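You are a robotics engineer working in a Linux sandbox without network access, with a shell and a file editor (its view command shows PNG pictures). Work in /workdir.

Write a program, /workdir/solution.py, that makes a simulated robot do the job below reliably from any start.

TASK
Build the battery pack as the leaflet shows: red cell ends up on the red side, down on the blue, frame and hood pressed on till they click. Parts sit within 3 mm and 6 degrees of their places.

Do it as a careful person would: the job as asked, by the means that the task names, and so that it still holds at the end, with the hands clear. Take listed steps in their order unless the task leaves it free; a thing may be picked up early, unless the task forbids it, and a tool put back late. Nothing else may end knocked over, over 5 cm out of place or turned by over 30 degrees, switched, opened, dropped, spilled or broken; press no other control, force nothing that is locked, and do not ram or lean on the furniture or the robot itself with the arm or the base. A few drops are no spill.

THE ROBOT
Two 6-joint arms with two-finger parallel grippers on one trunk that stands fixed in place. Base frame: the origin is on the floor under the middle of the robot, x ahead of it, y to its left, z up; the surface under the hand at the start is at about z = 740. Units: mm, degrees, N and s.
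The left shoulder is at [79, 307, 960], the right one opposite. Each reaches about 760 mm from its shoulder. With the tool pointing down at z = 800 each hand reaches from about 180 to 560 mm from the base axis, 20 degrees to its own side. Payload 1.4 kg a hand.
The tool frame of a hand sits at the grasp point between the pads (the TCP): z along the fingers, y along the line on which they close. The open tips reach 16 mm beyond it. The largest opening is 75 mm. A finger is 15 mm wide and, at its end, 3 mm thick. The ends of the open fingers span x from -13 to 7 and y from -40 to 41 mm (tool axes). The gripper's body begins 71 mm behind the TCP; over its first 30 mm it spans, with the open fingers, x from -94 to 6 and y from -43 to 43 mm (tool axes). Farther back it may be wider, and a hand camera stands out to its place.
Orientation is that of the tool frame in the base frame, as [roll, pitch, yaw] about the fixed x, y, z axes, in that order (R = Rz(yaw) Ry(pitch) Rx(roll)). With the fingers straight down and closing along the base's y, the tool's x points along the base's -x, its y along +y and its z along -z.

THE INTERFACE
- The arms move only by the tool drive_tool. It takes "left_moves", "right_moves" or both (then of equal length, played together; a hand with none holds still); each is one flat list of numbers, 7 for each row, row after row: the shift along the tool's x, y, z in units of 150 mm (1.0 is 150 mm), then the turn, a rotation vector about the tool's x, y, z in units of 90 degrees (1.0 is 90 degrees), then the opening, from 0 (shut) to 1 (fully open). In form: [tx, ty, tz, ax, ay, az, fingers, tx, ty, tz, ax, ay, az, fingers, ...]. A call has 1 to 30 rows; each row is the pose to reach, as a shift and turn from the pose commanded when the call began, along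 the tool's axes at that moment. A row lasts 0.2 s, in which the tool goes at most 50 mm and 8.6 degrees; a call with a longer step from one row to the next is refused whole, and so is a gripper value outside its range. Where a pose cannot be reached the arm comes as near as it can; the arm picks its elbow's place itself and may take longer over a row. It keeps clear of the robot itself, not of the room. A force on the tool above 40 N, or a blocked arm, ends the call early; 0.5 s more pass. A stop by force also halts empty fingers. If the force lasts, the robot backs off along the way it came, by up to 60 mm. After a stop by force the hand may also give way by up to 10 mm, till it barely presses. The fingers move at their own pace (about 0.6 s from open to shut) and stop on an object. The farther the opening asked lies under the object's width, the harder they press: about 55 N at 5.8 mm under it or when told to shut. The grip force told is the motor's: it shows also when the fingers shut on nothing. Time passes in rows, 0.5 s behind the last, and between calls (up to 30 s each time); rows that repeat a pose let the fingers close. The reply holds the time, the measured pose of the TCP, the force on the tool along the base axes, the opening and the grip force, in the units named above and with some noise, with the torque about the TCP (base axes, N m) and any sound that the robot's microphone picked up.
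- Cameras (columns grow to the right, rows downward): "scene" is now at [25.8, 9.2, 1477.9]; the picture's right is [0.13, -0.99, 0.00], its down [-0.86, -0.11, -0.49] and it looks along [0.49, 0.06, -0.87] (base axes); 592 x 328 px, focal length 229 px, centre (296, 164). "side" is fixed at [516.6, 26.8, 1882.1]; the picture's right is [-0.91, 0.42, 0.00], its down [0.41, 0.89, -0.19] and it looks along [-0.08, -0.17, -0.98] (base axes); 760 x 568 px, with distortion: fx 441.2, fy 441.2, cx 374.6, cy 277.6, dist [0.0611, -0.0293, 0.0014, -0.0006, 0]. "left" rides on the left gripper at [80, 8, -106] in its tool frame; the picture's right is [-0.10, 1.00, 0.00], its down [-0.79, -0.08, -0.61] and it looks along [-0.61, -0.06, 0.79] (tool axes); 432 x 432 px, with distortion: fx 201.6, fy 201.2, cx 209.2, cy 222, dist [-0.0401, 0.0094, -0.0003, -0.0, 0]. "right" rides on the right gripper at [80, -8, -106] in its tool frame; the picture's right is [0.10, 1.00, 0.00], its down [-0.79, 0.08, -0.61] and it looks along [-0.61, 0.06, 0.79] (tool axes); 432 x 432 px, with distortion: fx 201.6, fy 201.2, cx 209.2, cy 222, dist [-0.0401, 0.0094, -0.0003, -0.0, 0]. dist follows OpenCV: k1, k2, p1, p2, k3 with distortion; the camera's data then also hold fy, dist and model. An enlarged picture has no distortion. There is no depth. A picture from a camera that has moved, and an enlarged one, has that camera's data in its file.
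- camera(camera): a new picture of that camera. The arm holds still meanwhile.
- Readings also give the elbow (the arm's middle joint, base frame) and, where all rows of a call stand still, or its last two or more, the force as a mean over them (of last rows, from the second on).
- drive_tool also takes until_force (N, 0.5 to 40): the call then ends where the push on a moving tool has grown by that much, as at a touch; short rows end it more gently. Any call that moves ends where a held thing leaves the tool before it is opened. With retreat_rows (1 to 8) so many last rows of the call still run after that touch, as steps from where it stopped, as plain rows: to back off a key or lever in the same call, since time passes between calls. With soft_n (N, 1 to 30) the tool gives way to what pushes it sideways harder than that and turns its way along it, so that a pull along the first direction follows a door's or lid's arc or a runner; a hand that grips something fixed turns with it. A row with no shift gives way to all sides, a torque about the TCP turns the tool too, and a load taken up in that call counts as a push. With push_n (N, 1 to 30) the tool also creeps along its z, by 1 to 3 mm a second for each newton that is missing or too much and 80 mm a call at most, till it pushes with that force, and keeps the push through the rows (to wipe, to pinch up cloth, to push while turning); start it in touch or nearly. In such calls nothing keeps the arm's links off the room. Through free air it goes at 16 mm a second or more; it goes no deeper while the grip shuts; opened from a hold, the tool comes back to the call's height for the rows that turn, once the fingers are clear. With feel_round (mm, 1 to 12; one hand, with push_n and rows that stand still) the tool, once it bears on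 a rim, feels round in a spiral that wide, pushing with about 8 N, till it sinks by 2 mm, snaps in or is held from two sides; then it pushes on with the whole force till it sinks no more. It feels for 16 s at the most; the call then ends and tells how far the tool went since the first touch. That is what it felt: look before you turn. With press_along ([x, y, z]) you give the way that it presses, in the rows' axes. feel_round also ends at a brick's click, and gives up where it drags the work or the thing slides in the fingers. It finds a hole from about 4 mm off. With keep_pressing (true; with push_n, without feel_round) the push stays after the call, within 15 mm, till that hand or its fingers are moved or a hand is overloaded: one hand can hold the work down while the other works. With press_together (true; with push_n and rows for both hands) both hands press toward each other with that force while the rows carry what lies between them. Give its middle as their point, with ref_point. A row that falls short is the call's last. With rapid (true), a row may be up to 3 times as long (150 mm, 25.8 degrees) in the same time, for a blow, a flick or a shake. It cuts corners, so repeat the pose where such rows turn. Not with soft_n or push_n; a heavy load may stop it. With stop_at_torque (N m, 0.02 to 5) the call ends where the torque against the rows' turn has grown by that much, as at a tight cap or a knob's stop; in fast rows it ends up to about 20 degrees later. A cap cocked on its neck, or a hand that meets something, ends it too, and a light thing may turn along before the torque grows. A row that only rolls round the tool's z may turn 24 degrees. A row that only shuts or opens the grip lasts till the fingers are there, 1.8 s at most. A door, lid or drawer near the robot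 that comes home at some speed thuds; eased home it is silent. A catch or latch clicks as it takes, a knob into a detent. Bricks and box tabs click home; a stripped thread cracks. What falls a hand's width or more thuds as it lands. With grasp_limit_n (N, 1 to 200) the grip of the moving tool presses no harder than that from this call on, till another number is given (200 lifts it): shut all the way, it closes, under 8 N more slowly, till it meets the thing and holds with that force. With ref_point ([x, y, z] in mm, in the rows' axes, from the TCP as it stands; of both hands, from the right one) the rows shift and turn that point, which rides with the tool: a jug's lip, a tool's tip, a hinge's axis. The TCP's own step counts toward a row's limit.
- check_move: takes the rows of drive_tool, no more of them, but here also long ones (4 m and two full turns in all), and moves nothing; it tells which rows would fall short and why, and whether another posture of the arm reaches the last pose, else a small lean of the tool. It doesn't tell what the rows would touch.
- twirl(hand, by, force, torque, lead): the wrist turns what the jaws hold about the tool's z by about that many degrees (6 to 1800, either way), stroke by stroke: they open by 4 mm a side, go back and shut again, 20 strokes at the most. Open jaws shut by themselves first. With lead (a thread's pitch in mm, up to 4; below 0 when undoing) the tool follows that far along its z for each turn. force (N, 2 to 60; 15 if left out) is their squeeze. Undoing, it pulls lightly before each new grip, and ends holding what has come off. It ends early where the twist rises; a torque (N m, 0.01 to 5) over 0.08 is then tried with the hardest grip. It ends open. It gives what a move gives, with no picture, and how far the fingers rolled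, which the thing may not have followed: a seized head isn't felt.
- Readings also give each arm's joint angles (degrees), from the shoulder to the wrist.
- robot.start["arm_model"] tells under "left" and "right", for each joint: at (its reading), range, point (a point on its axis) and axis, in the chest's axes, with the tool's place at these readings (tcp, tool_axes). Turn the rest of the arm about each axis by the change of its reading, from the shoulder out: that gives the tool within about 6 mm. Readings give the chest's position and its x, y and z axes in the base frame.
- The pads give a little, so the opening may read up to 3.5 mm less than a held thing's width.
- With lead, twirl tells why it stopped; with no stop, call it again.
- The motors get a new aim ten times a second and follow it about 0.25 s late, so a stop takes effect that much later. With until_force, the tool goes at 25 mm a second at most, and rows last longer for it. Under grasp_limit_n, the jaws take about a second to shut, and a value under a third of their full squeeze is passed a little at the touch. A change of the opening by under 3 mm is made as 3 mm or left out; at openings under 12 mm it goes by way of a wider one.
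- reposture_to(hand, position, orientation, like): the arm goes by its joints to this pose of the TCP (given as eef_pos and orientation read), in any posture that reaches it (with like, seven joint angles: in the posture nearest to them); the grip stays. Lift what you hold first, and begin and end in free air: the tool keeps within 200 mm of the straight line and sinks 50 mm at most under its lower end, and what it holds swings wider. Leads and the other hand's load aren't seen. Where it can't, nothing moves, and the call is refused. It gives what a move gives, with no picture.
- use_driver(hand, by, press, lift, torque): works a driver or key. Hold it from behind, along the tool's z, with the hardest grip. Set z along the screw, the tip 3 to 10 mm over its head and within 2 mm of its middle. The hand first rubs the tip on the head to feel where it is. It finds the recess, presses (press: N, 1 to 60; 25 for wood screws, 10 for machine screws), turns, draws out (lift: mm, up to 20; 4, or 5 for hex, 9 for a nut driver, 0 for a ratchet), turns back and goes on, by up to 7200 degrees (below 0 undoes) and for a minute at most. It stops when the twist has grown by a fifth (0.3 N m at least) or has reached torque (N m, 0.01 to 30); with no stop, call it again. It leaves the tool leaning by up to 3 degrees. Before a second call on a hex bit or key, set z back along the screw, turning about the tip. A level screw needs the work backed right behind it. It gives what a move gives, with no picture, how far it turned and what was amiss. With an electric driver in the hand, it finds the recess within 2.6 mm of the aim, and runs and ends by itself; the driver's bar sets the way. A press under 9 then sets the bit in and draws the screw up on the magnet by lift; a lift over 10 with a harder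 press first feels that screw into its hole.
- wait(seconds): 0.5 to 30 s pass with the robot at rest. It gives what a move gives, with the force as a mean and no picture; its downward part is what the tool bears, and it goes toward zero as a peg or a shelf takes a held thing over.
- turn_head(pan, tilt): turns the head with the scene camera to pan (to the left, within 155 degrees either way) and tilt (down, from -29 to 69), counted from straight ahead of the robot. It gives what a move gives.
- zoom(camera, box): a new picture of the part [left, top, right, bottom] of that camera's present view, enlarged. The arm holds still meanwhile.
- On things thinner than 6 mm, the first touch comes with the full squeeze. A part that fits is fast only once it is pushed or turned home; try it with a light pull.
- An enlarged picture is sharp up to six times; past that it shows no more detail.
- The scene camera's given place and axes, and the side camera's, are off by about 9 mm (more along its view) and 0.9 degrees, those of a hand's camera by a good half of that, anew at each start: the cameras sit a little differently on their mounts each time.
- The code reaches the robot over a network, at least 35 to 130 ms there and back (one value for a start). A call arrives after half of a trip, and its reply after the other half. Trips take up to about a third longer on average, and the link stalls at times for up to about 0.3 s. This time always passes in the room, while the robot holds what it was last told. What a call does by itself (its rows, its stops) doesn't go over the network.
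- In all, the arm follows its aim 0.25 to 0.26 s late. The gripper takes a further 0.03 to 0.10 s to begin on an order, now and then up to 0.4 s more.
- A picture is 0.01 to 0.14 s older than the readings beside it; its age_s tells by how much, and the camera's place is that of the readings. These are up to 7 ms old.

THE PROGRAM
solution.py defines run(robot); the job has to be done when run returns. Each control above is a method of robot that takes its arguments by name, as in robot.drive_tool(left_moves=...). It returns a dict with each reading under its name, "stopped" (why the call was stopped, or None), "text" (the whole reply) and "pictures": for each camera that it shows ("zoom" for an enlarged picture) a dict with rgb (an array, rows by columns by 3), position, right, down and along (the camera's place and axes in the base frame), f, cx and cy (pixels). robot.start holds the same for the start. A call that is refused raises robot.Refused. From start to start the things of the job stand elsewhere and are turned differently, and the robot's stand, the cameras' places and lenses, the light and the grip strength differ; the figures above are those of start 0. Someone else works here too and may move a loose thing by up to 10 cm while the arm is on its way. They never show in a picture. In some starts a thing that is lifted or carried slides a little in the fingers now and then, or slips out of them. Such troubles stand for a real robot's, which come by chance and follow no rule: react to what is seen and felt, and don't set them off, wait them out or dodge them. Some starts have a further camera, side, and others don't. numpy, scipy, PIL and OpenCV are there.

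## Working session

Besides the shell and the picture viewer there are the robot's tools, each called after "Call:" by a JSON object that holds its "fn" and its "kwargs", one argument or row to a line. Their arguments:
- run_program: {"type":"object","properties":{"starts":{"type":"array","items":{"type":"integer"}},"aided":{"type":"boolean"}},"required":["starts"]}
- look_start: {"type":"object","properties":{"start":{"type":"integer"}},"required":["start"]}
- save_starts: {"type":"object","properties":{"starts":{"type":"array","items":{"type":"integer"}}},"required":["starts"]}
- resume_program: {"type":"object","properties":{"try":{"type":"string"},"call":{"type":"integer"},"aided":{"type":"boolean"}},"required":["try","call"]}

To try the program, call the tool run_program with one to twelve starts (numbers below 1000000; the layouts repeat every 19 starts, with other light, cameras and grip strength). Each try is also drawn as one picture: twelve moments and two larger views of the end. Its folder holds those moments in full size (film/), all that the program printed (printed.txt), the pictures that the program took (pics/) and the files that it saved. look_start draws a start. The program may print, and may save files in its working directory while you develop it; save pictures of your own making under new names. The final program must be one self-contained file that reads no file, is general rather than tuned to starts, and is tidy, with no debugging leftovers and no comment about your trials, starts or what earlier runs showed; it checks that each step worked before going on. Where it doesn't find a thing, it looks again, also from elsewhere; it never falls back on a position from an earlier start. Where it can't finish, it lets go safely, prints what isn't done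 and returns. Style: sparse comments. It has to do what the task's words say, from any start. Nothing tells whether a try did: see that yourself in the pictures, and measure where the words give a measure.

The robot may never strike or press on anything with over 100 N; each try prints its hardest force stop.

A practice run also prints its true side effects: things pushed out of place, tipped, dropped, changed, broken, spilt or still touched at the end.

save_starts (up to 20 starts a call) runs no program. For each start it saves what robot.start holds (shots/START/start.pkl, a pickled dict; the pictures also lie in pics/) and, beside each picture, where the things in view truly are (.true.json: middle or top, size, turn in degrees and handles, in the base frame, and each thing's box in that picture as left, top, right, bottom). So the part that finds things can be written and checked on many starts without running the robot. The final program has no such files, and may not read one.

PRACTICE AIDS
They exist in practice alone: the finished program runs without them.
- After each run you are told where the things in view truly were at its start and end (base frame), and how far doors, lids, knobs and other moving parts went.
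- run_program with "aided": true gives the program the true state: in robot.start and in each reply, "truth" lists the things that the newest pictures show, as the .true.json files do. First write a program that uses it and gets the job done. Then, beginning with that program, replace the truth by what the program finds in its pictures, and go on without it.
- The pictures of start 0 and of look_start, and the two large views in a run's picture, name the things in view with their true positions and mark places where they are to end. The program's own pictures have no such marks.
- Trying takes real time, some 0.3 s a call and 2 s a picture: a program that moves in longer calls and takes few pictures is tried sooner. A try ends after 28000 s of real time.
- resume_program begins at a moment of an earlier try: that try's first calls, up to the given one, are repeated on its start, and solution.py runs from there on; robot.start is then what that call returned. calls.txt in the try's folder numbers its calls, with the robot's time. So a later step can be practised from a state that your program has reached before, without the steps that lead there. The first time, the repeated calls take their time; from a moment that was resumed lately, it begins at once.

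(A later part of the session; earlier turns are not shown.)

```bash
cd /workdir && cat eyes.py cal.py
```

```text
from arm import *  #dev

PARK = np.array([85, -10, 80, 75, 0, 0.])
# What the filter estimates: joint offsets, the places of the base and of a loose thing, and the seat of a part in the fingers.
JOINTS, BASE, LOOSE, HOLD = np.arange(12).reshape(2, 6), np.arange(12, 15), np.arange(15, 18), np.arange(18, 24)


class Workplace(Planner):
    """Keeps the planner's knowledge up to date from the cameras."""

    def __init__(self, robot):
        super().__init__()
        self.robot, self.arms = robot, [Arm(robot, 'left'), Arm(robot, 'right')]
        self.todo, self.pairs, self.sighted = list(SEATS), {}, False
        self.doubt = np.diag(np.r_[[1, 1.5, 1.5, 2, 2, 2] * 2, 25, 25, 2, np.zeros(9)] ** 2.)

    def other(self, arm):
        return self.arms[arm is self.arms[0]]

    def travel(self, arm, goal, opening=None):
        self.park(self.other(arm))
        self.move(arm, goal, opening)

    def beside(self, arm, plan, *args):
        """Plan for one arm with the other one's hand in the way."""
        other = self.other(arm)
        self.hands = [] if other.parked else [Thing('hand', other.tcp, gripper_shape(other.width, True))]
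        self.hands += [Thing(other.held.kind, other.tcp @ inv(other.hold))] if other.held else []
        result, self.hands = plan(arm, *args), []
        return result

    def move(self, arm, goal, opening=None):
        path = self.beside(arm, self.path, goal)
        if path is None:
            raise Trouble('there is no clear way for the %s arm' % arm.name)
        arm.sweep(path, opening)
        if arm.unsure:
            arm.jump(arm.q)

    def park(self, arm):
        if not arm.parked:
            q = PARK * (arm.side, 1, 1, 1, 1, 1)
            if self.base:
                self.move(arm, fk(arm.side, q))
            else:
                arm.jump(q)
            arm.parked = True

    def head_view(self, pan, tilt):
        self.robot.turn_head(pan=pan, tilt=tilt)
        full = self.robot.camera(camera='scene')['pictures']['scene']
        view = View(full)
        uv = view.pixel(apply(inv(view.cam), grid((160, 870), (-660, 730), (TABLE, TABLE + 75))))
        lo, hi, size = np.maximum(uv.min(0), 0), np.minimum(uv.max(0), view.size), view.size * view.f / 800
        count = np.ceil((hi - lo - 6) / (size - 6)).astype(int)
        corners = grid(*(np.linspace(lo[i], hi[i] - size[i], count[i]) for i in (0, 1)), 0)[:, :2]
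        tiles = [self.robot.zoom(camera='scene', box=np.r_[c, c + size].tolist())['pictures']['zoom'] for c in corners]
        pickle.dump((full, tiles), open('survey%d.pkl' % len(glob.glob('survey*')), 'wb'))  #dev
        return View(stitch(full, tiles))

    def survey(self):
        """Find the base and all parts that are not yet in the pack."""
        for arm, joints in zip(self.arms, JOINTS):
            self.park(arm)
            self.doubt[joints, joints] += (arm.offset - arm.trusted) ** 2
            arm.offset = arm.trusted
        kinds, best = [kind for kind, _ in self.todo], []
        for pan, tilt in ((0, 55), (20, 62), (-20, 48)):
            survey = Survey(self.head_view(pan, tilt))
            if not self.base:
                self.base = survey.find_base()
                if not self.base:
                    continue
                self.walls = survey.walls
                self.bench = cv2.convexHull(survey.xy[survey.bench].astype(np.float32))
            back = self.base.rough @ inv(self.base.T)
            pack = [Thing(t.kind, back @ t.T, t.shape) for t in [self.base] + self.placed]
            best = max(best, survey.find_parts(kinds, pack), key=len)
            if sum(t.kind != 'holder' for t in best) == len(kinds):
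                break
        self.loose = best
        if self.base:
            self.align()
        log('survey', [(t.kind, np.round(t.centre[:2]).astype(int).tolist(), int(lean(t.T))) for t in self.loose])  #dev

    def align(self):
        """Correct what the head camera saw by what the hand cameras have seen since."""
        self.pairs['base'] = (self.base.rough[:2, 3], self.base.T[:2, 3])
        head, hand = np.moveaxis(list(self.pairs.values()), 1, 0)

        def kernel(a, b):
            return 25 ** 2 + (a - head[0]) @ (b - head[0]).T * .02 ** 2
        weights = np.linalg.solve(kernel(head, head) + 9 * np.eye(len(head)), hand - head)
        for thing in self.loose + self.walls:
            if thing.rough is not None:
                thing.T = shift(*(kernel(thing.rough[None, :2, 3], head) @ weights)[0], 0) @ thing.rough

    def occluders(self, arm, view, thing):
        eye, far = inv(view.cam), norm(thing.centre - view.cam[:3, 3]) + 80
        out = [(t.shape, eye @ t.T) for t in [self.base] + self.placed + self.loose
               if t is not thing and norm(t.centre - view.cam[:3, 3]) < far]
        return out + [(gripper_shape(each.width, each is not arm), eye @ each.tcp) for each in self.arms
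                      if each is arm or not each.parked]

    @staticmethod
    def frame_points(things, margin):
        corners = np.vstack([apply(t.T, t.shape.corners() * ((.65, .7, 1) if t.kind == 'base' else 1)) for t in things])
        return (corners[:, None] + margin * np.r_[np.eye(3), -np.eye(3)]).reshape(-1, 3)

    def find(self, arm, view, thing, doubt, choices):
        """Fit a thing that lies within doubt mm of a pose in one of these lists; gives its pose in the camera's frame."""
        others, eye = self.occluders(arm, view, thing), inv(view.cam)
        middle = apply(eye, thing.centre)
        way, pixels, best = middle / norm(middle), view.f / norm(middle), (None, -1, None)
        spread = np.r_[[max(doubt, 3)] * 3, [2.5 if doubt > 5 or thing is arm.held else 1.5] * 3]
        for poses in choices:
            poses = [eye @ T for T in poses]
            if doubt > 5:
                rolls = (0, -3, 3) if doubt > 15 else (0,)
                poses = [shift(*way * d) @ twist(np.r_[0, 0, 0, way * roll]) @ T for T in poses for roll in rolls
                         for d in np.linspace(-doubt, doubt, 5 if doubt > 15 else 3) * .7]
            T = slide(view, thing.shape, poses, doubt * pixels, others)
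            fit = refine(view, thing.shape, T, spread, others, (9, 6, 4, 3) if doubt > 5 else (6, 4, 3))
            best = max(best, fit, key=lambda c: c[1])
            if best[1] > .66:
                break
        return best

    @staticmethod
    def swung(arm, thing):
        """Lists of poses to try for a thing: as it is known, then turned ever farther about the fingers or on the bench."""
        pivot = apply(arm.tcp, (0, 0, 11)) if thing is arm.held else thing.centre

        def turned(axis, angles):
            return [shift(*pivot) @ twist(np.r_[0, 0, 0, axis * a]) @ shift(*-pivot) @ thing.T for a in angles]
        choices = [[thing.T]]
        if thing.kind != 'base' and (thing.kind not in CELLS or thing is not arm.held and lean(thing.T) > 30):
            choices += [turned(thing.T[:3, 2] if thing is arm.held else np.eye(3)[2], (a, -a)) for a in (6, 12, 18, 24)]
        if thing is arm.held:
            choices += [turned(arm.tcp[:3, 1], (a, -a)) for a in (7, 14, 22, 30)]
        return choices

    def carry_on(self):
        for arm in self.arms:
            if arm.held:
                arm.held.T = arm.tcp @ inv(arm.hold)

    def observe(self, arm, things, doubt):
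        """Take a picture of these things, which lie within doubt mm of their known places; tells which were seen."""
        self.carry_on()
        view = arm.look(self.frame_points(things, max(doubt, 4)))
        self.carry_on()
        return [self.locate(arm, view, thing, doubt if thing is things[0] else min(doubt, 6)) for thing in things]

    def locate(self, arm, view, thing, doubt):
        seen, quality, information = self.find(arm, view, thing, doubt, self.swung(arm, thing)[:None if doubt > 5 else 1])
        n = snap(thing.kind, view, [(thing.shape, seen, self.occluders(arm, view, thing))])  #dev
        log('  see', n, arm.name[0], thing.kind, 'q', quality, 'moved', untwist(inv(thing.T) @ view.cam @ seen))  #dev
        rough = thing.rough
        least = .33 if thing is self.base else .52 if thing.kind == 'hood' and not any(a.held for a in self.arms) else .42
        if quality < least or not self.learn(arm, thing, seen, information):
            return False
        view.cam = arm.tcp @ arm.mount
        self.carry_on()
        log('      offset', arm.offset, 'at', thing.T[:3, 3], 'left', untwist(inv(thing.T) @ view.cam @ seen), level=2)  #dev
        if thing is self.base and quality > .55:
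            arm.trusted, self.sighted = arm.offset, True
        if thing is not self.base and rough is not None:
            if norm(thing.T[:2, 3] - rough[:2, 3] - self.base.T[:2, 3] + self.base.rough[:2, 3]) < 25:
                self.pairs[len(self.pairs)] = (rough[:2, 3], thing.T[:2, 3])
            thing.rough = None
        self.align()
        return True

    def forget(self, slots, spread):
        self.doubt[slots], self.doubt[:, slots] = 0, 0
        self.doubt[slots, slots] = np.square(spread)

    @staticmethod
    def edge_on(thing, eye):
        """Seen nearly edge on, a flat part may seem tipped about its near edge; gives the covariance of that."""
        x, _, z = thing.shape.boxes[0][1]
        tipped = np.r_[np.cross((x * np.sign(eye[0]), 0, z), (0, DEG, 0)), 0, 1, 0]
        return np.outer(tipped, tipped) * (7 * ramp((eye[2] - z) / norm(eye[:2]), .5, .25)) ** 2

    def learn(self, arm, thing, seen, information):
        """Kalman step from the pose of a thing in the arm's camera."""
        holder = next((each for each in self.arms if each.held is thing), None)
        self.forget(LOOSE, (50, 50, 30))
        for each, joints in zip(self.arms, JOINTS):
            moved, each.seen_at = np.abs(each.q - each.seen_at), each.q
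            self.doubt[joints, joints] += .03 ** 2
            if moved.max() > .03:
                self.doubt[joints, joints] += (.05 + np.minimum(moved, .5) * (.3, .1, .1, .15, .2, .2)) ** 2
                self.doubt[joints, joints] += min(.006 * norm(moved), .5) ** 2
                self.doubt[HOLD, HOLD] += np.square([.3, .15, .3, .5, .8, .5]) * bool(each.held)

        def tcp(each, x):
            return fk(each.side, each.q + each.offset + x[JOINTS[self.arms.index(each)]])

        def slid(T, x):
            return pose(rz(x[2]), T[:3, 3] + (x[0], x[1], 0)) @ pose(T[:3, :3])

        def hold(x):
            return holder.hold @ shift(0, 0, 11) @ twist(x[HOLD]) @ shift(0, 0, -11)

        def miss(x):
            place = tcp(holder, x) @ inv(hold(x)) if holder else slid(thing.T, x[BASE if thing is self.base else LOOSE])
            return untwist(inv(place) @ tcp(arm, x) @ arm.mount @ seen)
        error = miss(np.zeros(24))
        J = np.array([miss(step) - error for step in np.eye(24) * .01]).T * 100
        ray = np.r_[inv(seen)[:3, 3] - thing.middle, 0, 0, 0]
        noise = np.linalg.inv(information) + np.diag([.15, .15, .15, .2, .2, .2]) ** 2 + np.outer(ray, ray) * .005 ** 2
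        if holder is arm and thing.kind in FLAT:
            noise += self.edge_on(thing, inv(seen)[:3, 3])
        S = np.linalg.inv(J @ self.doubt @ J.T + noise)
        if holder and error @ S @ error > 25:
            log('  SLIP', error @ S @ error)  #dev
            self.forget(HOLD, (8, 2, 8, 8, 15, 8))
            S = np.linalg.inv(J @ self.doubt @ J.T + noise)
        if error @ S @ error > 60:
            log('  GATE', error @ S @ error)  #dev
            return False
        gain = self.doubt @ J.T @ S
        x, keep = -gain @ error, np.eye(24) - gain @ J
        self.doubt = keep @ self.doubt @ keep.T + gain @ noise @ gain.T
        if thing is not self.base and not holder:
            thing.T = slid(thing.T, x[LOOSE])
        if holder:
            holder.hold = hold(x)
        for each, joints in zip(self.arms, JOINTS):
            each.offset = each.offset + x[joints]
        before, self.base.T = self.base.T, slid(self.base.T, x[BASE])
        for part in self.placed:
            part.T = self.base.T @ inv(before) @ part.T
        return True

    def calibrate(self, arm):
        """Find the camera's mount from the fingers, then the joint offsets from views of the base."""
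        for x, y, z in ((290, 310, 190), (270, 200, 200), (300, 380, 210)):
            if not arm.calibrated:
                self.travel(arm, pose(tool(0, -12), (x, y * arm.side, TABLE + z)), 55)
                arm.find_mount()
        seen = 0
        for how in ((0, 15, 0), (-25, 30, 25), (25, 30, -25), (0, 35, 0), (10, 5, 0)):
            T = self.overlook(arm, self.base.centre, *how)
            if seen < 3 and T is not None:
                self.travel(arm, T)
                seen += self.observe(arm, [self.base], 20 if seen else 45)[0]
        if not arm.calibrated:
            raise Trouble('the %s camera does not see its fingers' % arm.name)
from dev import *
from scipy.optimize import least_squares
def load(s):
    D=pickle.load(open('runs/026_start%d/cal.pkl'%s,'rb'));B=shift(*BASES[s%19],740)
    return {side:[(q,m,B@inv(seen)@inv(m)) for sd,q,m,seen,I,aim in D if sd==side] for side in(1,-1)}
def res(T,M):
    return np.r_[M[:3,3]-T[:3,3],T[:3,:3]@untwist(inv(T)@M)[3:]]
def grav(side,q): 
    J=jacobian(side,q,(-44,0,-120));return J[2]/DEG/1000
MODELS={'none':(0,lambda s,q,x:fk(s,q)),
 'joints':(6,lambda s,q,x:fk(s,q+x)),
 'toolrot':(3,lambda s,q,x:fk(s,q)@twist(np.r_[0,0,0,x])),
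 'tool6':(6,lambda s,q,x:fk(s,q)@twist(x)),
 'joints+t':(9,lambda s,q,x:fk(s,q+x[:6])@shift(*x[6:])),
 'joints+w':(9,lambda s,q,x:shift(*x[6:])@fk(s,q+x[:6])),
 'joints+tool6':(12,lambda s,q,x:fk(s,q+x[:6])@twist(x[6:])),
 'joints+grav':(9,lambda s,q,x:fk(s,q+x[:6]+np.r_[0,x[6:],0,0]*grav(s,q))),
 'jointsrot':(6,lambda s,q,x:pose(fk(s,q+x)[:3,:3],fk(s,q)[:3,3])),
}
if __name__=='__main__':
  for s in (3,11,5,2):
    for side,D in load(s).items():
        print('start',s,side,len(D))
        for name,(n,f) in MODELS.items():
            W=np.array([1,1,1,3,3,3])
            R=lambda x:np.array([res(f(side,q,x),M) for q,m,M in D])
            x=least_squares(lambda x:np.r_[(R(x)*W).ravel(),x*.05],np.zeros(n),loss='soft_l1',f_scale=3).x if n else np.zeros(0)
            r=R(x);print('  %-13s'%name,np.sqrt((r**2).mean(0)).round(1),x.round(1))
```

```bash
cd /workdir && cat plan.py
```

```text
from survey import *  #dev

PAD = np.array([(7, 0, 3.3), (5.7, 0, 16.4), (-5.4, 0, 16.4), (-17.2, 0, 3.3)])
# Heights of a part's underside over the bench: clear of the pack, meeting its guides, let go.
HEIGHTS = dict(plus=(92, 43.7, 31), minus=(92, 43.7, 31), frame=(98, 84, 79), red=(104, 91, 84), blue=(104, 91, 84),
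               board=(122, 112, 96), hood=(122, 84, 40))
LIFT = 45.


def pinch(x, y, lowest, azimuth, tilt, level=6):
    """Tool pose whose pads reach down to lowest and, level mm above that, are centred on x, y."""
    corners = PAD @ tool(0, tilt).T
    z = corners[:, 2] - corners[:, 2].min() - level
    cuts = [corners[i - 1, 0] + (corners[i, 0] - corners[i - 1, 0]) * z[i - 1] / (z[i - 1] - z[i])
            for i in range(4) if z[i - 1] * z[i] <= 0]
    return pose(rz(azimuth), (x, y, lowest)) @ pose(tool(0, tilt), (-np.mean(cuts), 0, -corners[:, 2].min()))


class Hand:
    """Spheres that fill the gripper, its camera and the wrist."""

    def __init__(self, camera):
        rows = []
        for z in (14.6, 10, 5, -2, -10, -20, -32, -45, -58):
            back, thick = finger_section(z)
            r = thick / 2
            for x in np.linspace(back + r, 6 - r, 2 + int((6 - back) / (thick + 6))):
                rows += [(x, k * r, z, r + max(0, -z) * .06, k, 8 if z > -5 else 2) for k in (-1, 1)]
        rows += [(x, y, z, 21, 0, 1) for x, y, z in grid((-78, -44, -10), (-28, 0, 28), (-76, -96))]
        rows += [(-44, 0, -130, 40, 0, 1), (-44, 0, -166, 45, 0, 1), (*camera, 18, 0, 1), (45, camera[1], -106, 12, 0, 1)]
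        rows = np.array(rows, float)
        self.centres, self.radii, self.sides, self.gains = rows[:, :3], rows[:, 3], rows[:, 4], rows[:, 5]

    def spheres(self, Ts, widths):
        local = self.centres + np.multiply.outer(np.multiply.outer(widths, self.sides) / 2, (0, 1, 0))
        return local @ Ts[:, :3, :3].transpose(0, 2, 1) + Ts[:, None, :3, 3]


def hood_walls():
    s = Shape()
    for k in (-1, 1):
        s.box(-32.5, 32.5, 51.5 * k, 54 * k, 0, 83, '')
    s.box(-32.5, 32.5, -54, 54, 80.5, 83, '')
    return s


def tows():
    """Grips of a nearly level hand on a lying hood, one finger over the other: on its upper wall or on its handle."""
    rows = []
    for roll, a, _ in grid((-90, 90), range(-90, 91, 10), 0):
        spots = [((-30, y, 63.7), a, 80, 2.5, 26, 3) for y in (-25, 0, 25) if abs(a) < 75]
        spots += [((55.5, 14 * np.sign(a), 32.5), a + 180, 72, 10.6, 30, 6 + (80 - abs(a)) / 10)]
        for spot, azimuth, tilt, width, gap, cost in spots:
            R = tool(azimuth, tilt, roll)
            rows.append((inv(HOOD_LYING) @ pose(R, spot - R @ (-2, 0, 10)), width, gap, cost, False))
    return rows


class Grips:
    """The ways to hold one kind of part. Those not marked final only serve to move it about the bench."""

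    def __init__(self, kind):
        rows, tilts = [], range(-28, 60, 4)
        if kind in CELLS:
            rows = [(pinch(0, 0, 54, 0, t), 21, 38, abs(t - 40) / 12, True) for t in range(-40, 72, 4)]
            lying = inv(CELL_LYING)
            rows += [(lying @ pinch(x, 0, 3.5, a, t, 7), 21, 38, 4, False) for x in (0, 22) for a in (0, 180) for t in tilts[::2]]
            rows += [(lying @ pinch(0, 0, 4, 90, 20, 6.5), 70, 75, 9, False)]
        elif kind in ('red', 'blue'):
            width = 12 if kind == 'red' else 9
            rows = [(pinch(0, STUD, 11, a, t), width, 28, 0, True) for a in range(0, 360, 10) for t in tilts]
            rows += [(pinch(0, y, 1.5, a, t, 4), 20, 38, 4, False) for y in (-42, -5, 42) for a in (90, 270) for t in tilts]
        elif kind == 'board':
            rows = [(pinch(0, 0, 6, a, t), 13.6, 25, 0, a == 0) for a in (0, 180) for t in range(-28, 60, 2)]
            rows += [(pinch(0, 0, 6, a, t), 21.8, 36, 0, False) for a in (90, 270) for t in tilts]
        elif kind == 'frame':
            rows = [(pinch(x, 44, 13.5, a, t, 3.5), 4, 14, 0, True) for x in (-13, 13) for a in range(0, 360, 15) for t in tilts]
            rows += [(pinch(0, y, 2, 90, t), 57, 74, abs(y) / 20, False) for y in (-38, 0) for t in tilts]
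        elif kind == 'hood':
            rows = [(pinch(0, 0, z, 0, t, 5), 44, 60, z - 85.5, t > 0) for t in range(-62, 104, 3) for z in (85.5, 89)]
            rows += [(pinch(0, 0, 86, 90, t, 5), 10.6, 28, 6, False) for t in range(-60, 104, 8)]
        towing = tows() if kind == 'hood' else []
        self.T, self.width, self.gap, self.cost, self.final = (np.array(column) for column in zip(*rows, *towing))
        self.tow = np.arange(len(self.T)) >= len(rows)
        self.entry = np.where(self.tow[:, None], -32 * self.T[:, :3, 2], (0, 0, 7 * (kind == 'hood')))
        hand = Hand((80, 0, -106))
        P = hand.spheres(self.T, self.gap)
        room = np.where(hand.gains < 8, SHAPES[kind].distance(P), 99)
        room = np.where(np.outer(self.tow, hand.sides != 0), hood_walls().distance(P) - 2, room - 8 * self.tow[:, None])
        self.cost = np.where((room - hand.radii).min(1) > 0, self.cost, np.inf)


GRIPS = {kind: Grips(kind) for kind in NAMES}


class Hop:
    """One carry: the arm takes a part at source by grip number index and sets it down at target."""

    def __init__(self, arm, kind, index, source, target, final, cost):
        self.arm, self.source, self.target, self.final, self.cost = arm, source, target, final, cost
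        grips = GRIPS[kind]
        self.grip, self.width, self.gap = grips.T[index], grips.width[index], grips.gap[index]
        self.entry, self.tow = grips.entry[index], grips.tow[index]


class Planner:
    """Knows what stands where, and finds grips and ways that keep clear of it."""

    def __init__(self):
        self.arms, self.walls, self.hands, self.loose, self.placed = [], [], [], [], []
        self.base = self.bench = None

    def obstacles(self, skip=None):
        return ([(t, 0) for t in [self.base] + self.placed if t is not skip] + [(t, 6) for t in self.walls + self.hands] +
                [(t, 3 if t.rough is None else 6) for t in self.loose if t is not skip])

    def room(self, P, radii, gains, skip=None):
        """Least gap between each set of spheres and the bench with all that is on it."""
        least = ((P[..., 2] - TABLE - radii) * gains).min(-1)
        least = np.minimum(least, (norm(P[..., :2]) - 130 - radii).min(-1))
        for thing, margin in self.obstacles(skip):
            near = norm(P - thing.centre) < norm(np.ptp(thing.shape.bounds(), axis=0)) / 2 + radii + 45
            gaps = np.full(near.shape, 99.)
            gaps[near] = thing.shape.distance(apply(inv(thing.T), P[near]))
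            least = np.minimum(least, ((gaps - radii - margin) * (1 if margin else gains)).min(-1))
        return least

    def clearance(self, arm, Ts, widths, skip=None, gains=True):
        P = np.concatenate([arm.hand.spheres(Ts, widths), forearm(arm.side, ik(arm.side, Ts)[0])], 1)
        return self.room(P, np.r_[arm.hand.radii, [45] * 4], np.r_[arm.hand.gains, [1] * 4] if gains else 1, skip)

    @staticmethod
    def strain(arm, Ts, lift):
        """What it costs the arm to stand at each pose and to rise from it; infinite where it can't."""
        cost = 0
        for up in (0, lift):
            q, room = arm.reach(shift(0, 0, up) @ Ts)
            cost = np.maximum(cost, np.where(room > 6, 40 / np.maximum(room - 3, 1), np.inf) +
                              (q[..., 4] / 45) ** 2 + (q[..., 5] / 110) ** 4)
        return cost

    def costs(self, arm, kind, poses, lift, skip=None, subset=True, check=True, gap=None):
        """Cost of each grip at each pose."""
        grips = GRIPS[kind]
        index = np.flatnonzero(subset & np.isfinite(grips.cost))
        Ts, tow = poses[:, None] @ grips.T[index], grips.tow[index]
        inward = (Ts[..., :2, 2] * (Ts[..., :2, 3] - (60, 300 * arm.side))).sum(-1) < 250
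        slant = np.where(tow, 1 + poses[:, None, 2, 0] + inward, np.abs(Ts[..., 2, 1]))
        level, cost = slant < .2, np.full(slant.shape, np.inf)
        stops = [Ts]
        if kind == 'hood':
            stops.append(Ts.copy())
            stops[1][..., :3, 3] += grips.entry[index] @ poses[:, :3, :3].transpose(0, 2, 1)
        cost[level] = np.max([self.strain(arm, stop[level], lift) for stop in stops], 0) + 10 * slant[level]
        ok = np.isfinite(cost)
        if check and ok.any():
            widths = np.broadcast_to((grips.gap if gap is None else grips.width + gap)[index], ok.shape)[ok]
            room = np.min([self.clearance(arm, shift(0, 0, up) @ stop[ok], widths, skip) for up in (0, lift) for stop in stops], 0)
            cost[ok] += np.where(room > 0, 20 / (np.clip(room, 0, 20) + 2), np.inf)
        out = np.full((len(poses), len(grips.T)), np.inf)
        out[:, index] = cost
        return out

    def takes(self, thing, T):
        """For each arm and grip: the cost of taking the thing at T, and the equivalent pose that gives it."""
        poses = T @ symmetries(thing.kind)
        cost = np.array([self.costs(arm, thing.kind, poses, LIFT, thing) for arm in self.arms]) + GRIPS[thing.kind].cost
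        return cost.min(1), poses[cost.argmin(1)]

    def seatings(self, thing, seat):
        """For each arm and grip: the cost of seating the thing, and its pose when it is let go."""
        hover, _, release = HEIGHTS[thing.kind]
        poses, extra = self.base.T @ shift(0, 0, release - seat[2, 3]) @ seat @ symmetries(thing.kind), 0
        if thing.kind == 'board':
            poses, extra = np.array([poses[0] @ pose(ry(-a)) for a in (0, 4, 8)]), np.array([[0], [3], [8]])
        cost = np.array([self.costs(arm, thing.kind, poses, hover - release, thing, GRIPS[thing.kind].final, gap=8)
                         for arm in self.arms]) + extra
        return cost.min(1), poses[cost.argmin(1)]

    def on_bench(self, points):
        return all(cv2.pointPolygonTest(self.bench, (float(x), float(y)), False) > 0 for x, y, _ in points)

    def free_spots(self, thing, radius):
        spots = grid(range(250, 600, 25), range(-500, 501, 25), TABLE + 11)
        around = spots[:, None] + circle(0, 0, radius + 40, [0], 8)
        on_bench = np.array([self.on_bench(ring) for ring in around])
        room = np.min([other.shape.distance(apply(inv(other.T), spots)) for other, _ in self.obstacles(thing)], 0)
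        spots, room = spots[on_bench & (room > radius + 22)], room[on_bench & (room > radius + 22)]
        chosen = []
        for spot in spots[np.argsort(-room)]:
            if all(norm(spot - other) > 45 for other in chosen):
                chosen.append(spot)
        return np.array(chosen).reshape(-1, 3)[:, :2]

    def rests(self, thing):
        """Poses in which the thing could be set down on free parts of the bench."""
        kind, radius = thing.kind, norm(np.ptp(thing.shape.bounds(), axis=0)[:2]) / 2
        if kind in CELLS:
            upright = spread_out(self.free_spots(thing, 20), [0], UPRIGHT)
            lying = spread_out(self.free_spots(thing, 38)[:30], range(0, 360, 30), CELL_LYING)
            return np.r_[upright, lying] if lean(thing.T) > 30 else upright
        spots = self.free_spots(thing, radius + 15 * (kind == 'hood'))
        upright = spread_out(spots, range(0, 360 // len(symmetries(kind)), 15), UPRIGHT)
        return np.r_[upright, spread_out(spots, range(0, 360, 15), HOOD_LYING)] if kind == 'hood' else upright

    def at_rests(self, thing, rests, known, check=False):
        """For each rest: the least total cost over the known arms and grips, with that arm, grip and pose."""
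        turns = symmetries(thing.kind)
        poses = (rests[:, None] @ turns).reshape(-1, 4, 4)
        if len(poses) > 800:
            halves = (self.at_rests(thing, half, known, check) for half in np.array_split(rests, 2))
            return [np.concatenate(column) for column in zip(*halves)]
        total = []
        for arm, cost in zip(self.arms, known):
            subset = np.zeros(len(cost), bool)
            usable = np.flatnonzero(np.isfinite(cost))
            subset[usable[np.argsort(cost[usable])[:120]][::1 + min(len(usable), 120) // 41]] = True
            total.append(self.costs(arm, thing.kind, poses, LIFT, thing, subset, check).astype(np.float32)
                         .reshape(len(rests), len(turns), -1) + cost.astype(np.float32))
        total = np.stack(total, 1)
        arm, turn, index = np.unravel_index(total.reshape(len(rests), -1).argmin(1), total.shape[1:])
        return total.min((1, 2, 3)), arm, index, rests @ turns[turn]

    def plan(self, thing, seat, depth=2):
        """The first carry of the cheapest way to bring the thing to its seat, or None."""
        return self.plan_from(thing, thing.T, self.seatings(thing, seat), None, depth)

    def plan_from(self, thing, T, seatings, rests, depth):
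        (take, sources), (put, targets), best = self.takes(thing, T), seatings, None
        if np.isinf(take).all() or np.isinf(put).all():
            return None
        a, i = np.unravel_index((take + put).argmin(), take.shape)
        if np.isfinite(take[a, i] + put[a, i]):
            best = Hop(self.arms[a], thing.kind, i, sources[a, i], targets[a, i], True, take[a, i] + put[a, i])
        if depth == 0 or best and best.cost < take.min() + put.min() + 14:
            return best
        rests = self.rests(thing) if rests is None else rests
        if not len(rests):
            return best
        first = self.at_rests(thing, rests, take)[0] + norm(rests[:, :2, 3] - T[:2, 3]) / 300
        total = first + self.at_rests(thing, rests, put)[0]
        for chosen in np.split(np.argsort(total)[:150], (10, 40)):
            chosen = chosen[np.isfinite(total[chosen])]
            if len(chosen):
                down, arms, indices, poses = self.at_rests(thing, rests[chosen], take, True)
                cost = down + self.at_rests(thing, rests[chosen], put, True)[0] + 10
                k = cost.argmin()
                if cost[k] < (best.cost if best else np.inf):
                    return Hop(self.arms[arms[k]], thing.kind, indices[k], sources[arms[k], indices[k]], poses[k], False, cost[k])
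        if best or depth == 1:
            return best
        reachable = np.flatnonzero(np.isfinite(first))
        for k in reachable[np.argsort(first[reachable])][::max(1, len(reachable) // 40)][:12]:
            down, (a,), (i,), (target,) = self.at_rests(thing, rests[[k]], take, True)
            onward = np.isfinite(down[0]) and self.plan_from(thing, target, seatings, rests, 1)
            if onward:
                return Hop(self.arms[a], thing.kind, i, sources[a, i], target, False, down[0] + onward.cost + 10)
        return None

    def way_down(self, arm):
        """A pose on the bench at which the arm can put down what it holds; failing that, where it took it."""
        thing = arm.held
        poses = (self.rests(thing)[:, None] @ symmetries(thing.kind)).reshape(-1, 4, 4)
        for arm.hold in () if arm.hop.tow else (arm.hold, arm.hop.grip):
            Ts = poses @ arm.hold
            cost = self.strain(arm, Ts, LIFT) + 5 * np.abs(Ts[:, 2, 1]) + norm(poses[:, :2, 3] - (430, 130 * arm.side)) / 60
            cost += 30 * (poses[:, 2, 2] < .5) * (thing.kind in CELLS)
            for k in np.argsort(cost)[:min(300, np.isfinite(cost).sum())]:
                if self.clearance(arm, Ts[[k]], np.array([arm.width + 14]), thing)[0] > 3:
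                    return poses[k]
        return arm.hop.source

    def fingertips(self, thing, spot, azimuths, width):
        """The arm and pose that best set both fingertips down about a spot, with the cost of it."""
        tilts = np.tile(np.arange(0, 72, 2), len(azimuths))
        Ts = np.array([pinch(*spot, a, t, .1) for a, t in zip(np.repeat(azimuths, 36), tilts)])
        best = (np.inf, None, None)
        for arm in self.arms:
            cost = self.strain(arm, Ts, 25) + tilts / 8
            ok = np.isfinite(cost)
            if ok.any():
                room = self.clearance(arm, shift(0, 0, 2) @ Ts[ok], np.full(ok.sum(), width), thing)
                cost[ok] += np.where(room > 0, 20 / (np.clip(room, 0, 20) + 2), np.inf)
            best = min(best, (cost.min() + norm(arm.tcp[:3, 3] - spot) / 100, arm, Ts[cost.argmin()]), key=lambda c: c[0])
        return best

    def overlook(self, arm, point, swing=0, tilt=15, roll=0):
        """A pose from which the arm's camera looks down at a point from the robot's side, or None."""
        azimuth = arm.azimuth(point) + swing
        R = tool(azimuth, tilt, roll)
        for rise, distance, _ in grid((40, 30, 22), range(230, 480, 20), 0):
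            T = pose(R, point - rz(azimuth) @ ry(rise) @ (distance, 0, 0) - R @ arm.mount[:3, 3])
            if arm.reach(T)[1] > 12 and self.clearance(arm, T[None], np.array([75.]), gains=False)[0] > 35:
                return T
        return None

    def vantage(self, arm, point):
        """A pose from which this arm's camera watches a point of the pack from its own side."""
        choices = grid(range(25, 90, 10), range(270, 480, 30), range(0, 50, 8))
        Ts = np.array([pose(R, point - rz(-arm.side * azimuth) @ ry(62 - tilt * .7) @ (distance, 0, 0) - R @ arm.mount[:3, 3])
                       for azimuth, distance, tilt in choices for R in [tool(-arm.side * azimuth, tilt)]])
        cost = self.strain(arm, Ts, 0) + choices[:, 1] / 25 + np.abs(choices[:, 0] - 70) / 12 + np.abs(choices[:, 2] - 34) / 6
        ok = np.isfinite(cost)
        cost[ok] += np.where(self.clearance(arm, Ts[ok], np.full(ok.sum(), 75.), gains=False) > 45, 0, np.inf)
        return Ts[cost.argmin()] if np.isfinite(cost.min()) else None

    def path(self, arm, goal):
        """Postures that lead the arm and its load through free air to the goal."""
        start, width = arm.tcp, max(arm.width, arm.opening)
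        load = np.zeros((0, 3))
        if arm.held:
            lo, hi = arm.held.shape.bounds()
            load = grid(*(np.linspace(a, b, 2 + int((b - a) / 22)) for a, b in zip(lo, hi)))
            load = apply(inv(arm.hold), load[arm.held.shape.distance(load) < 5])

        def raised(T, up, back):
            inward = np.array([60, 300 * arm.side]) - T[:2, 3]
            return shift(*inward * back / norm(inward), up) @ T

        def sweep(*corners):
            qs = np.array([ik(arm.side, T)[0] for T in corners])
            legs = [np.linspace(a, b, 2 + int(np.abs(b - a).max() / 1.5)) for a, b in zip(qs, qs[1:])]
            return np.vstack([leg[1:] for leg in legs])
        steps = ((0, 0), (25, 0), (55, 5), (55, 45), (100, 40), (150, 90), (200, 160))
        ways = [(raised(start, *a), raised(goal, *b)) for _, a, b in
                sorted((sum(a) + sum(b), a, b) for a in steps for b in steps)]
        home = fk(arm.side, np.array([0, -5, 85, 55, 0, 0.]))
        ways += [(a, home, b) for a, b in ways[::4]]
        best = (-np.inf, None)
        for way in ways:
            if min(arm.reach(T)[1] for T in way) < min(3, arm.reach(start)[1]):
                continue
            qs = sweep(start, *way, goal)
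            Ts = np.array([start] + [fk(arm.side, q) for q in qs])
            room = self.clearance(arm, Ts, np.full(len(Ts), width), arm.held, False)
            if len(load):
                room = np.minimum(room, self.room(load @ Ts[:, :3, :3].transpose(0, 2, 1) + Ts[:, None, :3, 3], 0, 1, arm.held))
            need = np.minimum(room[0] + .3 * norm(Ts[:, :3, 3] - start[:3, 3]), room[-1] + .3 * norm(Ts[:, :3, 3] - goal[:3, 3]))
            spare = (room - np.minimum(need - 1, 20)).min()
            if spare >= 0:
                return qs
            best = max(best, (spare, qs), key=lambda c: c[0])
        return best[1]
```

```bash
cd /workdir && cat job.py
```

```text
from eyes import *  #dev

WITHIN = dict(plus=1.1, minus=1.1, frame=.9, red=.7, blue=.7, board=.9, hood=.8)
# Where the fingertips press on a part: height over its underside, and their opening.
PRESSES = dict(plus=(70, 6), minus=(70, 6), frame=(12, 23), red=(8, 70), blue=(8, 70), board=(18.8, 3), hood=(83, 60))
SNAPPING = ('frame', 'hood')
PATIENCE = 14


class Job(Workplace):
    def __init__(self, robot):
        super().__init__(robot)
        self.seating, self.heard = None, 0

    def servo(self, arm, goal, point, look, within, height, turn, tries=4):
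        """Look and correct till the tool's point stands within so many mm of its place in goal()."""
        for attempt in range(tries + 1):
            look()
            error = apply(goal(), point()) - apply(arm.tcp, point())
            twisted = norm(untwist(inv(arm.tcp) @ goal())[3:])
            log('   servo', error, twisted)  #dev
            if norm(error[:2]) < within * (1 + .1 * attempt) and abs(error[2]) < 1.3 * height and twisted < 1.7 * turn:
                return
            if attempt >= 2 and norm(error) > 8:
                raise Trouble('something is in the way of the %s hand' % arm.name)
            if attempt < tries:
                arm.nudge(goal(), point(), height, turn)

    def check_hold(self, arm):
        if not any(self.observe(arm, [arm.held], doubt)[0] for doubt in (6, 16)):
            raise Trouble('the %s does not sit in the fingers' % NAMES[arm.held.kind])

    def inspect(self, arm, thing):
        """Look at a thing on the bench from some way off; tells whether that could be done."""
        T = self.overlook(arm, thing.centre)
        if T is not None:
            self.travel(arm, T, 75)
            if not self.observe(arm, [thing], 18)[0]:
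                raise Trouble('the %s is not where it was' % NAMES[thing.kind])
        return T is not None

    def take(self, thing, hop):
        arm = hop.arm
        log('TAKE', thing.kind, arm.name, 'final' if hop.final else 'tow' if hop.tow else 'stage', 'q', ik(arm.side, hop.source @ hop.grip)[0], 'cost', hop.cost, now)  #dev
        turn = inv(thing.T) @ hop.source
        inspected = thing.kind == 'hood' and self.inspect(arm, thing)

        def goal(up, out=1):
            return shift(0, 0, up) @ thing.T @ turn @ shift(*hop.entry * out) @ hop.grip

        def look(doubt=3):
            if not (self.observe(arm, [thing], doubt)[0] or doubt < 9 and self.observe(arm, [thing], 9)[0] or inspected):
                raise Trouble('the %s is not where it was' % NAMES[thing.kind])
        self.travel(arm, goal(LIFT), hop.gap)
        look(12 if inspected else 18)
        for up in (22, 0) if hop.entry.any() else (22,):
            arm.glide(goal(up), 6)
            self.servo(arm, lambda: goal(up), lambda: PAD[1], look, 2, 3, 1.5)
        arm.hop = hop
        arm.glide(goal(0, 0), 4)
        self.servo(arm, lambda: goal(0, 0), lambda: PAD[1], look, 1.4, .7 if thing.kind == 'frame' else 1.3, 1.2)
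        thing.T = hop.source = thing.T @ turn
        arm.hold = inv(thing.T) @ arm.tcp
        arm.set_fingers(0)
        log('  gripped', arm.width, hop.width)  #dev
        if not -min(4, hop.width * .45) < arm.width - hop.width + 1 < 4 + 2 * hop.tow:
            raise Trouble('the fingers missed the %s' % NAMES[thing.kind])
        arm.held, arm.hold, arm.gripped = thing, arm.hold if hop.tow else inv(thing.T) @ arm.tcp, arm.width
        self.forget(HOLD, (2, 2, 2, 2, 3, 2))
        arm.glide(shift(0, 0, LIFT) @ arm.tcp, 6, free=False)
        if not hop.tow:
            self.check_hold(arm)

    def watch(self, arm, height):
        """Bring the arm to where its camera sees the top of the pack; gives the arm, or None."""
        T = self.beside(arm, self.vantage, apply(self.base.T, (0, 0, height)))
        if T is None:
            return None
        if norm(T[:3, 3] - arm.tcp[:3, 3]) > 40:
            self.move(arm, T, 75)
            log('WATCH', inv(self.base.T) @ arm.tcp @ arm.mount[:, 3], arm.q)  #dev
        return arm if self.observe(arm, [self.base], 14)[0] else None

    def look_at_pack(self, arm, watcher, doubt=3):
        base, held = self.observe(arm, [self.base, arm.held], doubt) if arm.held.kind != 'hood' else (False, False)
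        if not held:
            self.check_hold(arm)
        if not (watcher and all(self.observe(watcher, [self.base, arm.held], doubt)) or base):
            if doubt > 14:
                raise Trouble('the base is not seen')
            self.look_at_pack(arm, watcher, 20)

    def let_go(self, arm, opening):
        hop, arm.held, arm.hop = arm.hop, None, None
        arm.set_fingers(opening)
        if hop.entry.any():
            arm.glide(arm.tcp @ shift(*hop.grip[:3, :3].T @ hop.entry), 4, free=False)
        arm.glide(shift(0, 0, 30) @ arm.tcp, 5, free=False)

    def set_down(self, arm, target):
        thing, tow = arm.held, arm.hop.tow
        self.travel(arm, shift(0, 0, LIFT) @ target @ arm.hold)
        if not tow and arm.hold is not arm.hop.grip:
            self.observe(arm, [thing], 8)
        arm.glide(shift(0, 0, 8) @ target @ arm.hold, 6, free=not tow)
        arm.glide(shift(0, 0, 0 if tow else -3) @ target @ arm.hold, 2, free=False)
        if not tow:
            arm.push(1, inv(arm.hold)[:3, 3])
        self.carry_on()
        log('  down', untwist(inv(target) @ thing.T), arm.width)  #dev
        thing.T = shift(*(thing.T - target)[:2, 3], 0) @ target
        self.let_go(arm, arm.hop.gap)
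        if not tow:
            self.observe(arm, [thing], 10)

    def insert(self, thing, hop, seat):
        arm, (hover, mouth, release) = hop.arm, HEIGHTS[thing.kind]
        within_pack = inv(self.base.T) @ hop.target
        cell = thing.kind in CELLS
        aside = np.array([np.sign(seat[0, 3]) * 2.5 * cell, 0])

        def goal(z, off):
            return self.base.T @ shift(*off, z - release) @ within_pack @ arm.hold

        def point():
            return inv(arm.hold)[:3, 3]

        def height():
            return apply(inv(self.base.T) @ arm.tcp, point())[2]

        def poised(off):
            return shift(*arm.downhill(point())[0] * -np.clip(height() - mouth, 2.5, 4.5)) @ goal(mouth, off)

        def look(doubt=3):
            self.look_at_pack(arm, watcher, doubt)

        def is_in():
            look()
            log('  inserted', untwist(inv(self.base.T @ within_pack) @ thing.T), arm.force)  #dev
            astray = norm((inv(self.base.T @ within_pack) @ thing.T)[:2, 3])
            return height() < release + min((mouth - release) * .55, 8) and astray < 3.5
        log('INSERT', thing.kind, 'q', ik(arm.side, goal(mouth, aside))[0], now)  #dev
        self.travel(arm, goal(hover, aside))
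        self.seating, self.heard = thing, self.clicks()
        watcher = None if cell else self.watch(self.other(arm), mouth)
        look(14)
        last = goal(release, (0, 0))[None]
        if arm.reach(last)[1][0] < 2 or self.clearance(arm, last, np.array([arm.width + 4]), thing, False)[0] < -2.5:
            raise Trouble('the %s has shifted too far in the fingers' % NAMES[thing.kind])
        for z in (hover - 3, mouth + 11) if hover - mouth > 20 else ():
            arm.glide(goal(z, aside), 5, free=z > mouth + 11)
            self.servo(arm, lambda: goal(z, aside), point, look, 1.8, 2.5, .8, 0 if cell and z < hover - 3 else 3)
        for off in ((0, 0), (0, 0), (.7, 0), (-.7, 0), (0, .7), (0, -.7)):
            arm.glide(poised(off), 3)
            self.servo(arm, lambda: poised(off), point, look, WITHIN[thing.kind], 1.2, .6, 7)
            arm.sink(point(), height() - mouth + 3)
            log('  sunk', height() - mouth)  #dev
            if mouth - release > 10:
                arm.glide(goal(release, off), 3, free=False)
            for force in (1, 2.5):
                if height() > release + 2:
                    arm.push(force, point())
            if is_in():
                self.let_go(arm, arm.width + 8)
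                self.loose.remove(thing)
                return self.settle(watcher or arm)
            arm.glide(goal(mouth + 7, off), 4, free=False)
            look()
        raise Trouble('the %s does not go in' % NAMES[thing.kind])

    def misfit(self, arm, thing, seat):
        """Pose of a part against its seat, or None if it is not seen there."""
        thing.T, most = self.base.T @ seat, HEIGHTS[thing.kind][1] - seat[2, 3] + 2
        view = arm.look(self.frame_points([self.base, thing], 8))
        self.placed.append(thing)
        self.locate(arm, view, self.base, 5)
        self.placed.remove(thing)
        seen, quality, _ = self.find(arm, view, thing, 2.5, [[shift(0, 0, z) @ thing.T for z in np.arange(0, most, 2.5)]])
        n = snap('seated', view, [(thing.shape, seen, self.occluders(arm, view, thing))])  #dev
        error = untwist(inv(thing.T) @ view.cam @ seen)
        log('  seated', n, thing.kind, quality, error)  #dev
        return error if quality > .35 else None

    def press(self, thing, proud, forces):
        """Press on a part with the fingertips, with these forces in turn till it clicks; gives the arm that did it."""
        top, width = PRESSES[thing.kind]
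        yaw = np.arctan2(self.base.T[1, 0], self.base.T[0, 0]) / DEG
        swings = range(-60, 61, 10) if thing.kind in CELLS else (0,) if thing.kind in ('red', 'blue') else (-10, 0, 10)
        cost, arm, T = self.fingertips(thing, apply(thing.T, (0, 0, top + proud)), yaw + np.array(swings), width)
        if np.isinf(cost):
            raise Trouble('no hand reaches the %s to press it' % NAMES[thing.kind])
        T = inv(self.base.T) @ T

        def goal(up):
            return self.base.T @ shift(0, 0, up) @ T

        def look(doubt=3):
            self.observe(arm, [self.base], doubt)
        log('PRESS', thing.kind, arm.name, ik(arm.side, goal(0))[0], now)  #dev
        thing.T = shift(0, 0, proud) @ thing.T
        self.travel(arm, goal(25), width)
        look(8)
        arm.glide(goal(6), 4)
        self.servo(arm, lambda: goal(6), lambda: PAD[1], look, 2, 2.5, 1.5, 3)
        arm.glide(goal(0), 3, free=False)
        for force in forces:
            if self.clicks() == self.heard:
                try:
                    arm.push(force, PAD[1])
                except Trouble:
                    break
        arm.glide(goal(25), 5, free=False)
        return arm

    def clicks(self):
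        return sum(arm.clicks for arm in self.arms)

    def settle(self, eye):
        """Press the part that was let go over the pack home where it needs that, and see that it sits."""
        thing, seat = self.seating, self.todo[0][1]
        for attempt in range(5):
            error = self.misfit(eye, thing, seat)
            if error is None:
                break
            if abs(error[2]) < 1.8 and (thing.kind not in SNAPPING or self.clicks() > self.heard):
                if thing.kind in CELLS or thing.kind == 'frame':
                    self.base.shape = self.base.shape.joined(thing.shape, seat[:3, 3])
                else:
                    self.placed.append(thing)
                self.seating = None
                self.todo.pop(0)
                return
            if attempt == 4:
                break
            self.placed.append(thing)
            forces = (2, 18, 25) if attempt == 0 else (2, 25 + 3.5 * attempt)
            eye = self.press(thing, max(error[2], 0), forces if thing.kind in SNAPPING else (3 + 2 * attempt,))
            if thing.kind not in CELLS:
                eye = self.watch(self.other(eye), HEIGHTS[thing.kind][1]) or self.watch(eye, HEIGHTS[thing.kind][1]) or eye
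            self.placed.remove(thing)
        raise Trouble('the %s does not sit in its place' % NAMES[thing.kind])

    def choose(self, kind, seat):
        things = [t for t in self.loose if t.kind == kind]
        if not things:
            raise Trouble('the %s is not seen' % NAMES[kind])
        for depth in (0, 2):
            hops = [(t, self.plan(t, seat, depth)) for t in things]
            hops = [(t, hop) for t, hop in hops if hop]
            if hops:
                return min(hops, key=lambda c: c[1].cost + 1.5 * c[1].arm.parked)
        raise Trouble('no grip reaches the %s' % NAMES[kind])

    def step(self):
        """One carry toward the next seat."""
        kind, seat = self.todo[0]
        thing, hop = self.choose(kind, seat)
        self.take(thing, hop)
        if hop.final:
            self.insert(thing, hop, seat)
        else:
            self.set_down(hop.arm, hop.target)

    def withdraw(self):
        """Lift the hands clear, put down what they hold, and park them."""
        for arm in self.arms:
            if arm.held and arm.width < .5 * arm.gripped:
                self.loose.remove(arm.held)
                arm.held = None
            if arm.hop and not arm.held:
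                self.let_go(arm, arm.hop.gap)
            elif self.base and not arm.parked and arm.tcp[2, 3] < TABLE + 190:
                arm.glide(shift(0, 0, 35) @ arm.tcp, 5, free=False)
            if arm.unsure and self.base:
                arm.jump(arm.q)
        for arm in sorted(self.arms, key=lambda each: not each.held):
            if arm.held:
                self.seating = None
                self.set_down(arm, self.way_down(arm))
            self.park(arm)

    def regroup(self):
        """From any state: hands out of the way, and a fresh look at everything."""
        if self.seating and self.seating not in self.placed and not any(arm.held for arm in self.arms):
            self.placed.append(self.seating)
        self.withdraw()
        self.survey()
        if not self.base:
            raise Trouble('the base is not seen')
        for arm in self.arms:
            if not (arm.calibrated and self.sighted):
                self.calibrate(arm)
        if not self.sighted:
            raise Trouble('the hand cameras do not see the base')
        if self.seating:
            thing = self.seating
            eye = self.watch(self.arms[int(self.base.T[1, 3] < 0)], HEIGHTS[thing.kind][1])
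            self.placed.remove(thing)
            if eye and sum(t.kind == thing.kind for t in self.loose) < sum(kind == thing.kind for kind, _ in self.todo):
                self.settle(eye)
            self.seating = None

    def build(self):
        skipped, self.todo = self.todo[:SKIP], self.todo[SKIP:]  #dev
        if FROM:  #dev
            S = Survey(View(stitch(*pickle.load(open('/workdir/runs/%s/survey0.pkl' % FROM, 'rb')))))  #dev
            self.base, self.walls, self.bench = S.find_base(), S.walls, cv2.convexHull(S.xy[S.bench].astype(np.float32))  #dev
        for kind, seat in skipped:  #dev
            if kind in CELLS or kind == 'frame': self.base.shape = self.base.shape.joined(SHAPES[kind], seat[:3, 3])  #dev
            else: self.placed.append(Thing(kind, self.base.T @ seat))  #dev
        lost, moves = True, 0
        while self.todo and moves < PATIENCE:
            left = len(self.todo)
            if left <= STOP: break  #dev
            try:
                if lost:
                    self.regroup()
                lost = False
                if len(self.todo) == left:
                    self.step()
            except (Trouble, self.robot.Refused) as trouble:
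                log('TROUBLE', trouble, now)  #dev
                lost = True
            moves = moves + 1 if len(self.todo) == left else 0
        try:
            self.withdraw()
        except (Trouble, self.robot.Refused) as trouble:
            print('Setback:', trouble)
        log('END', len(self.todo), now, time.time() - T0)  #dev
        print('Not done: ' + ', '.join(NAMES[kind] for kind, _ in self.todo) if self.todo else 'The pack is built.')


def run(robot):
    Job(robot).build()
```

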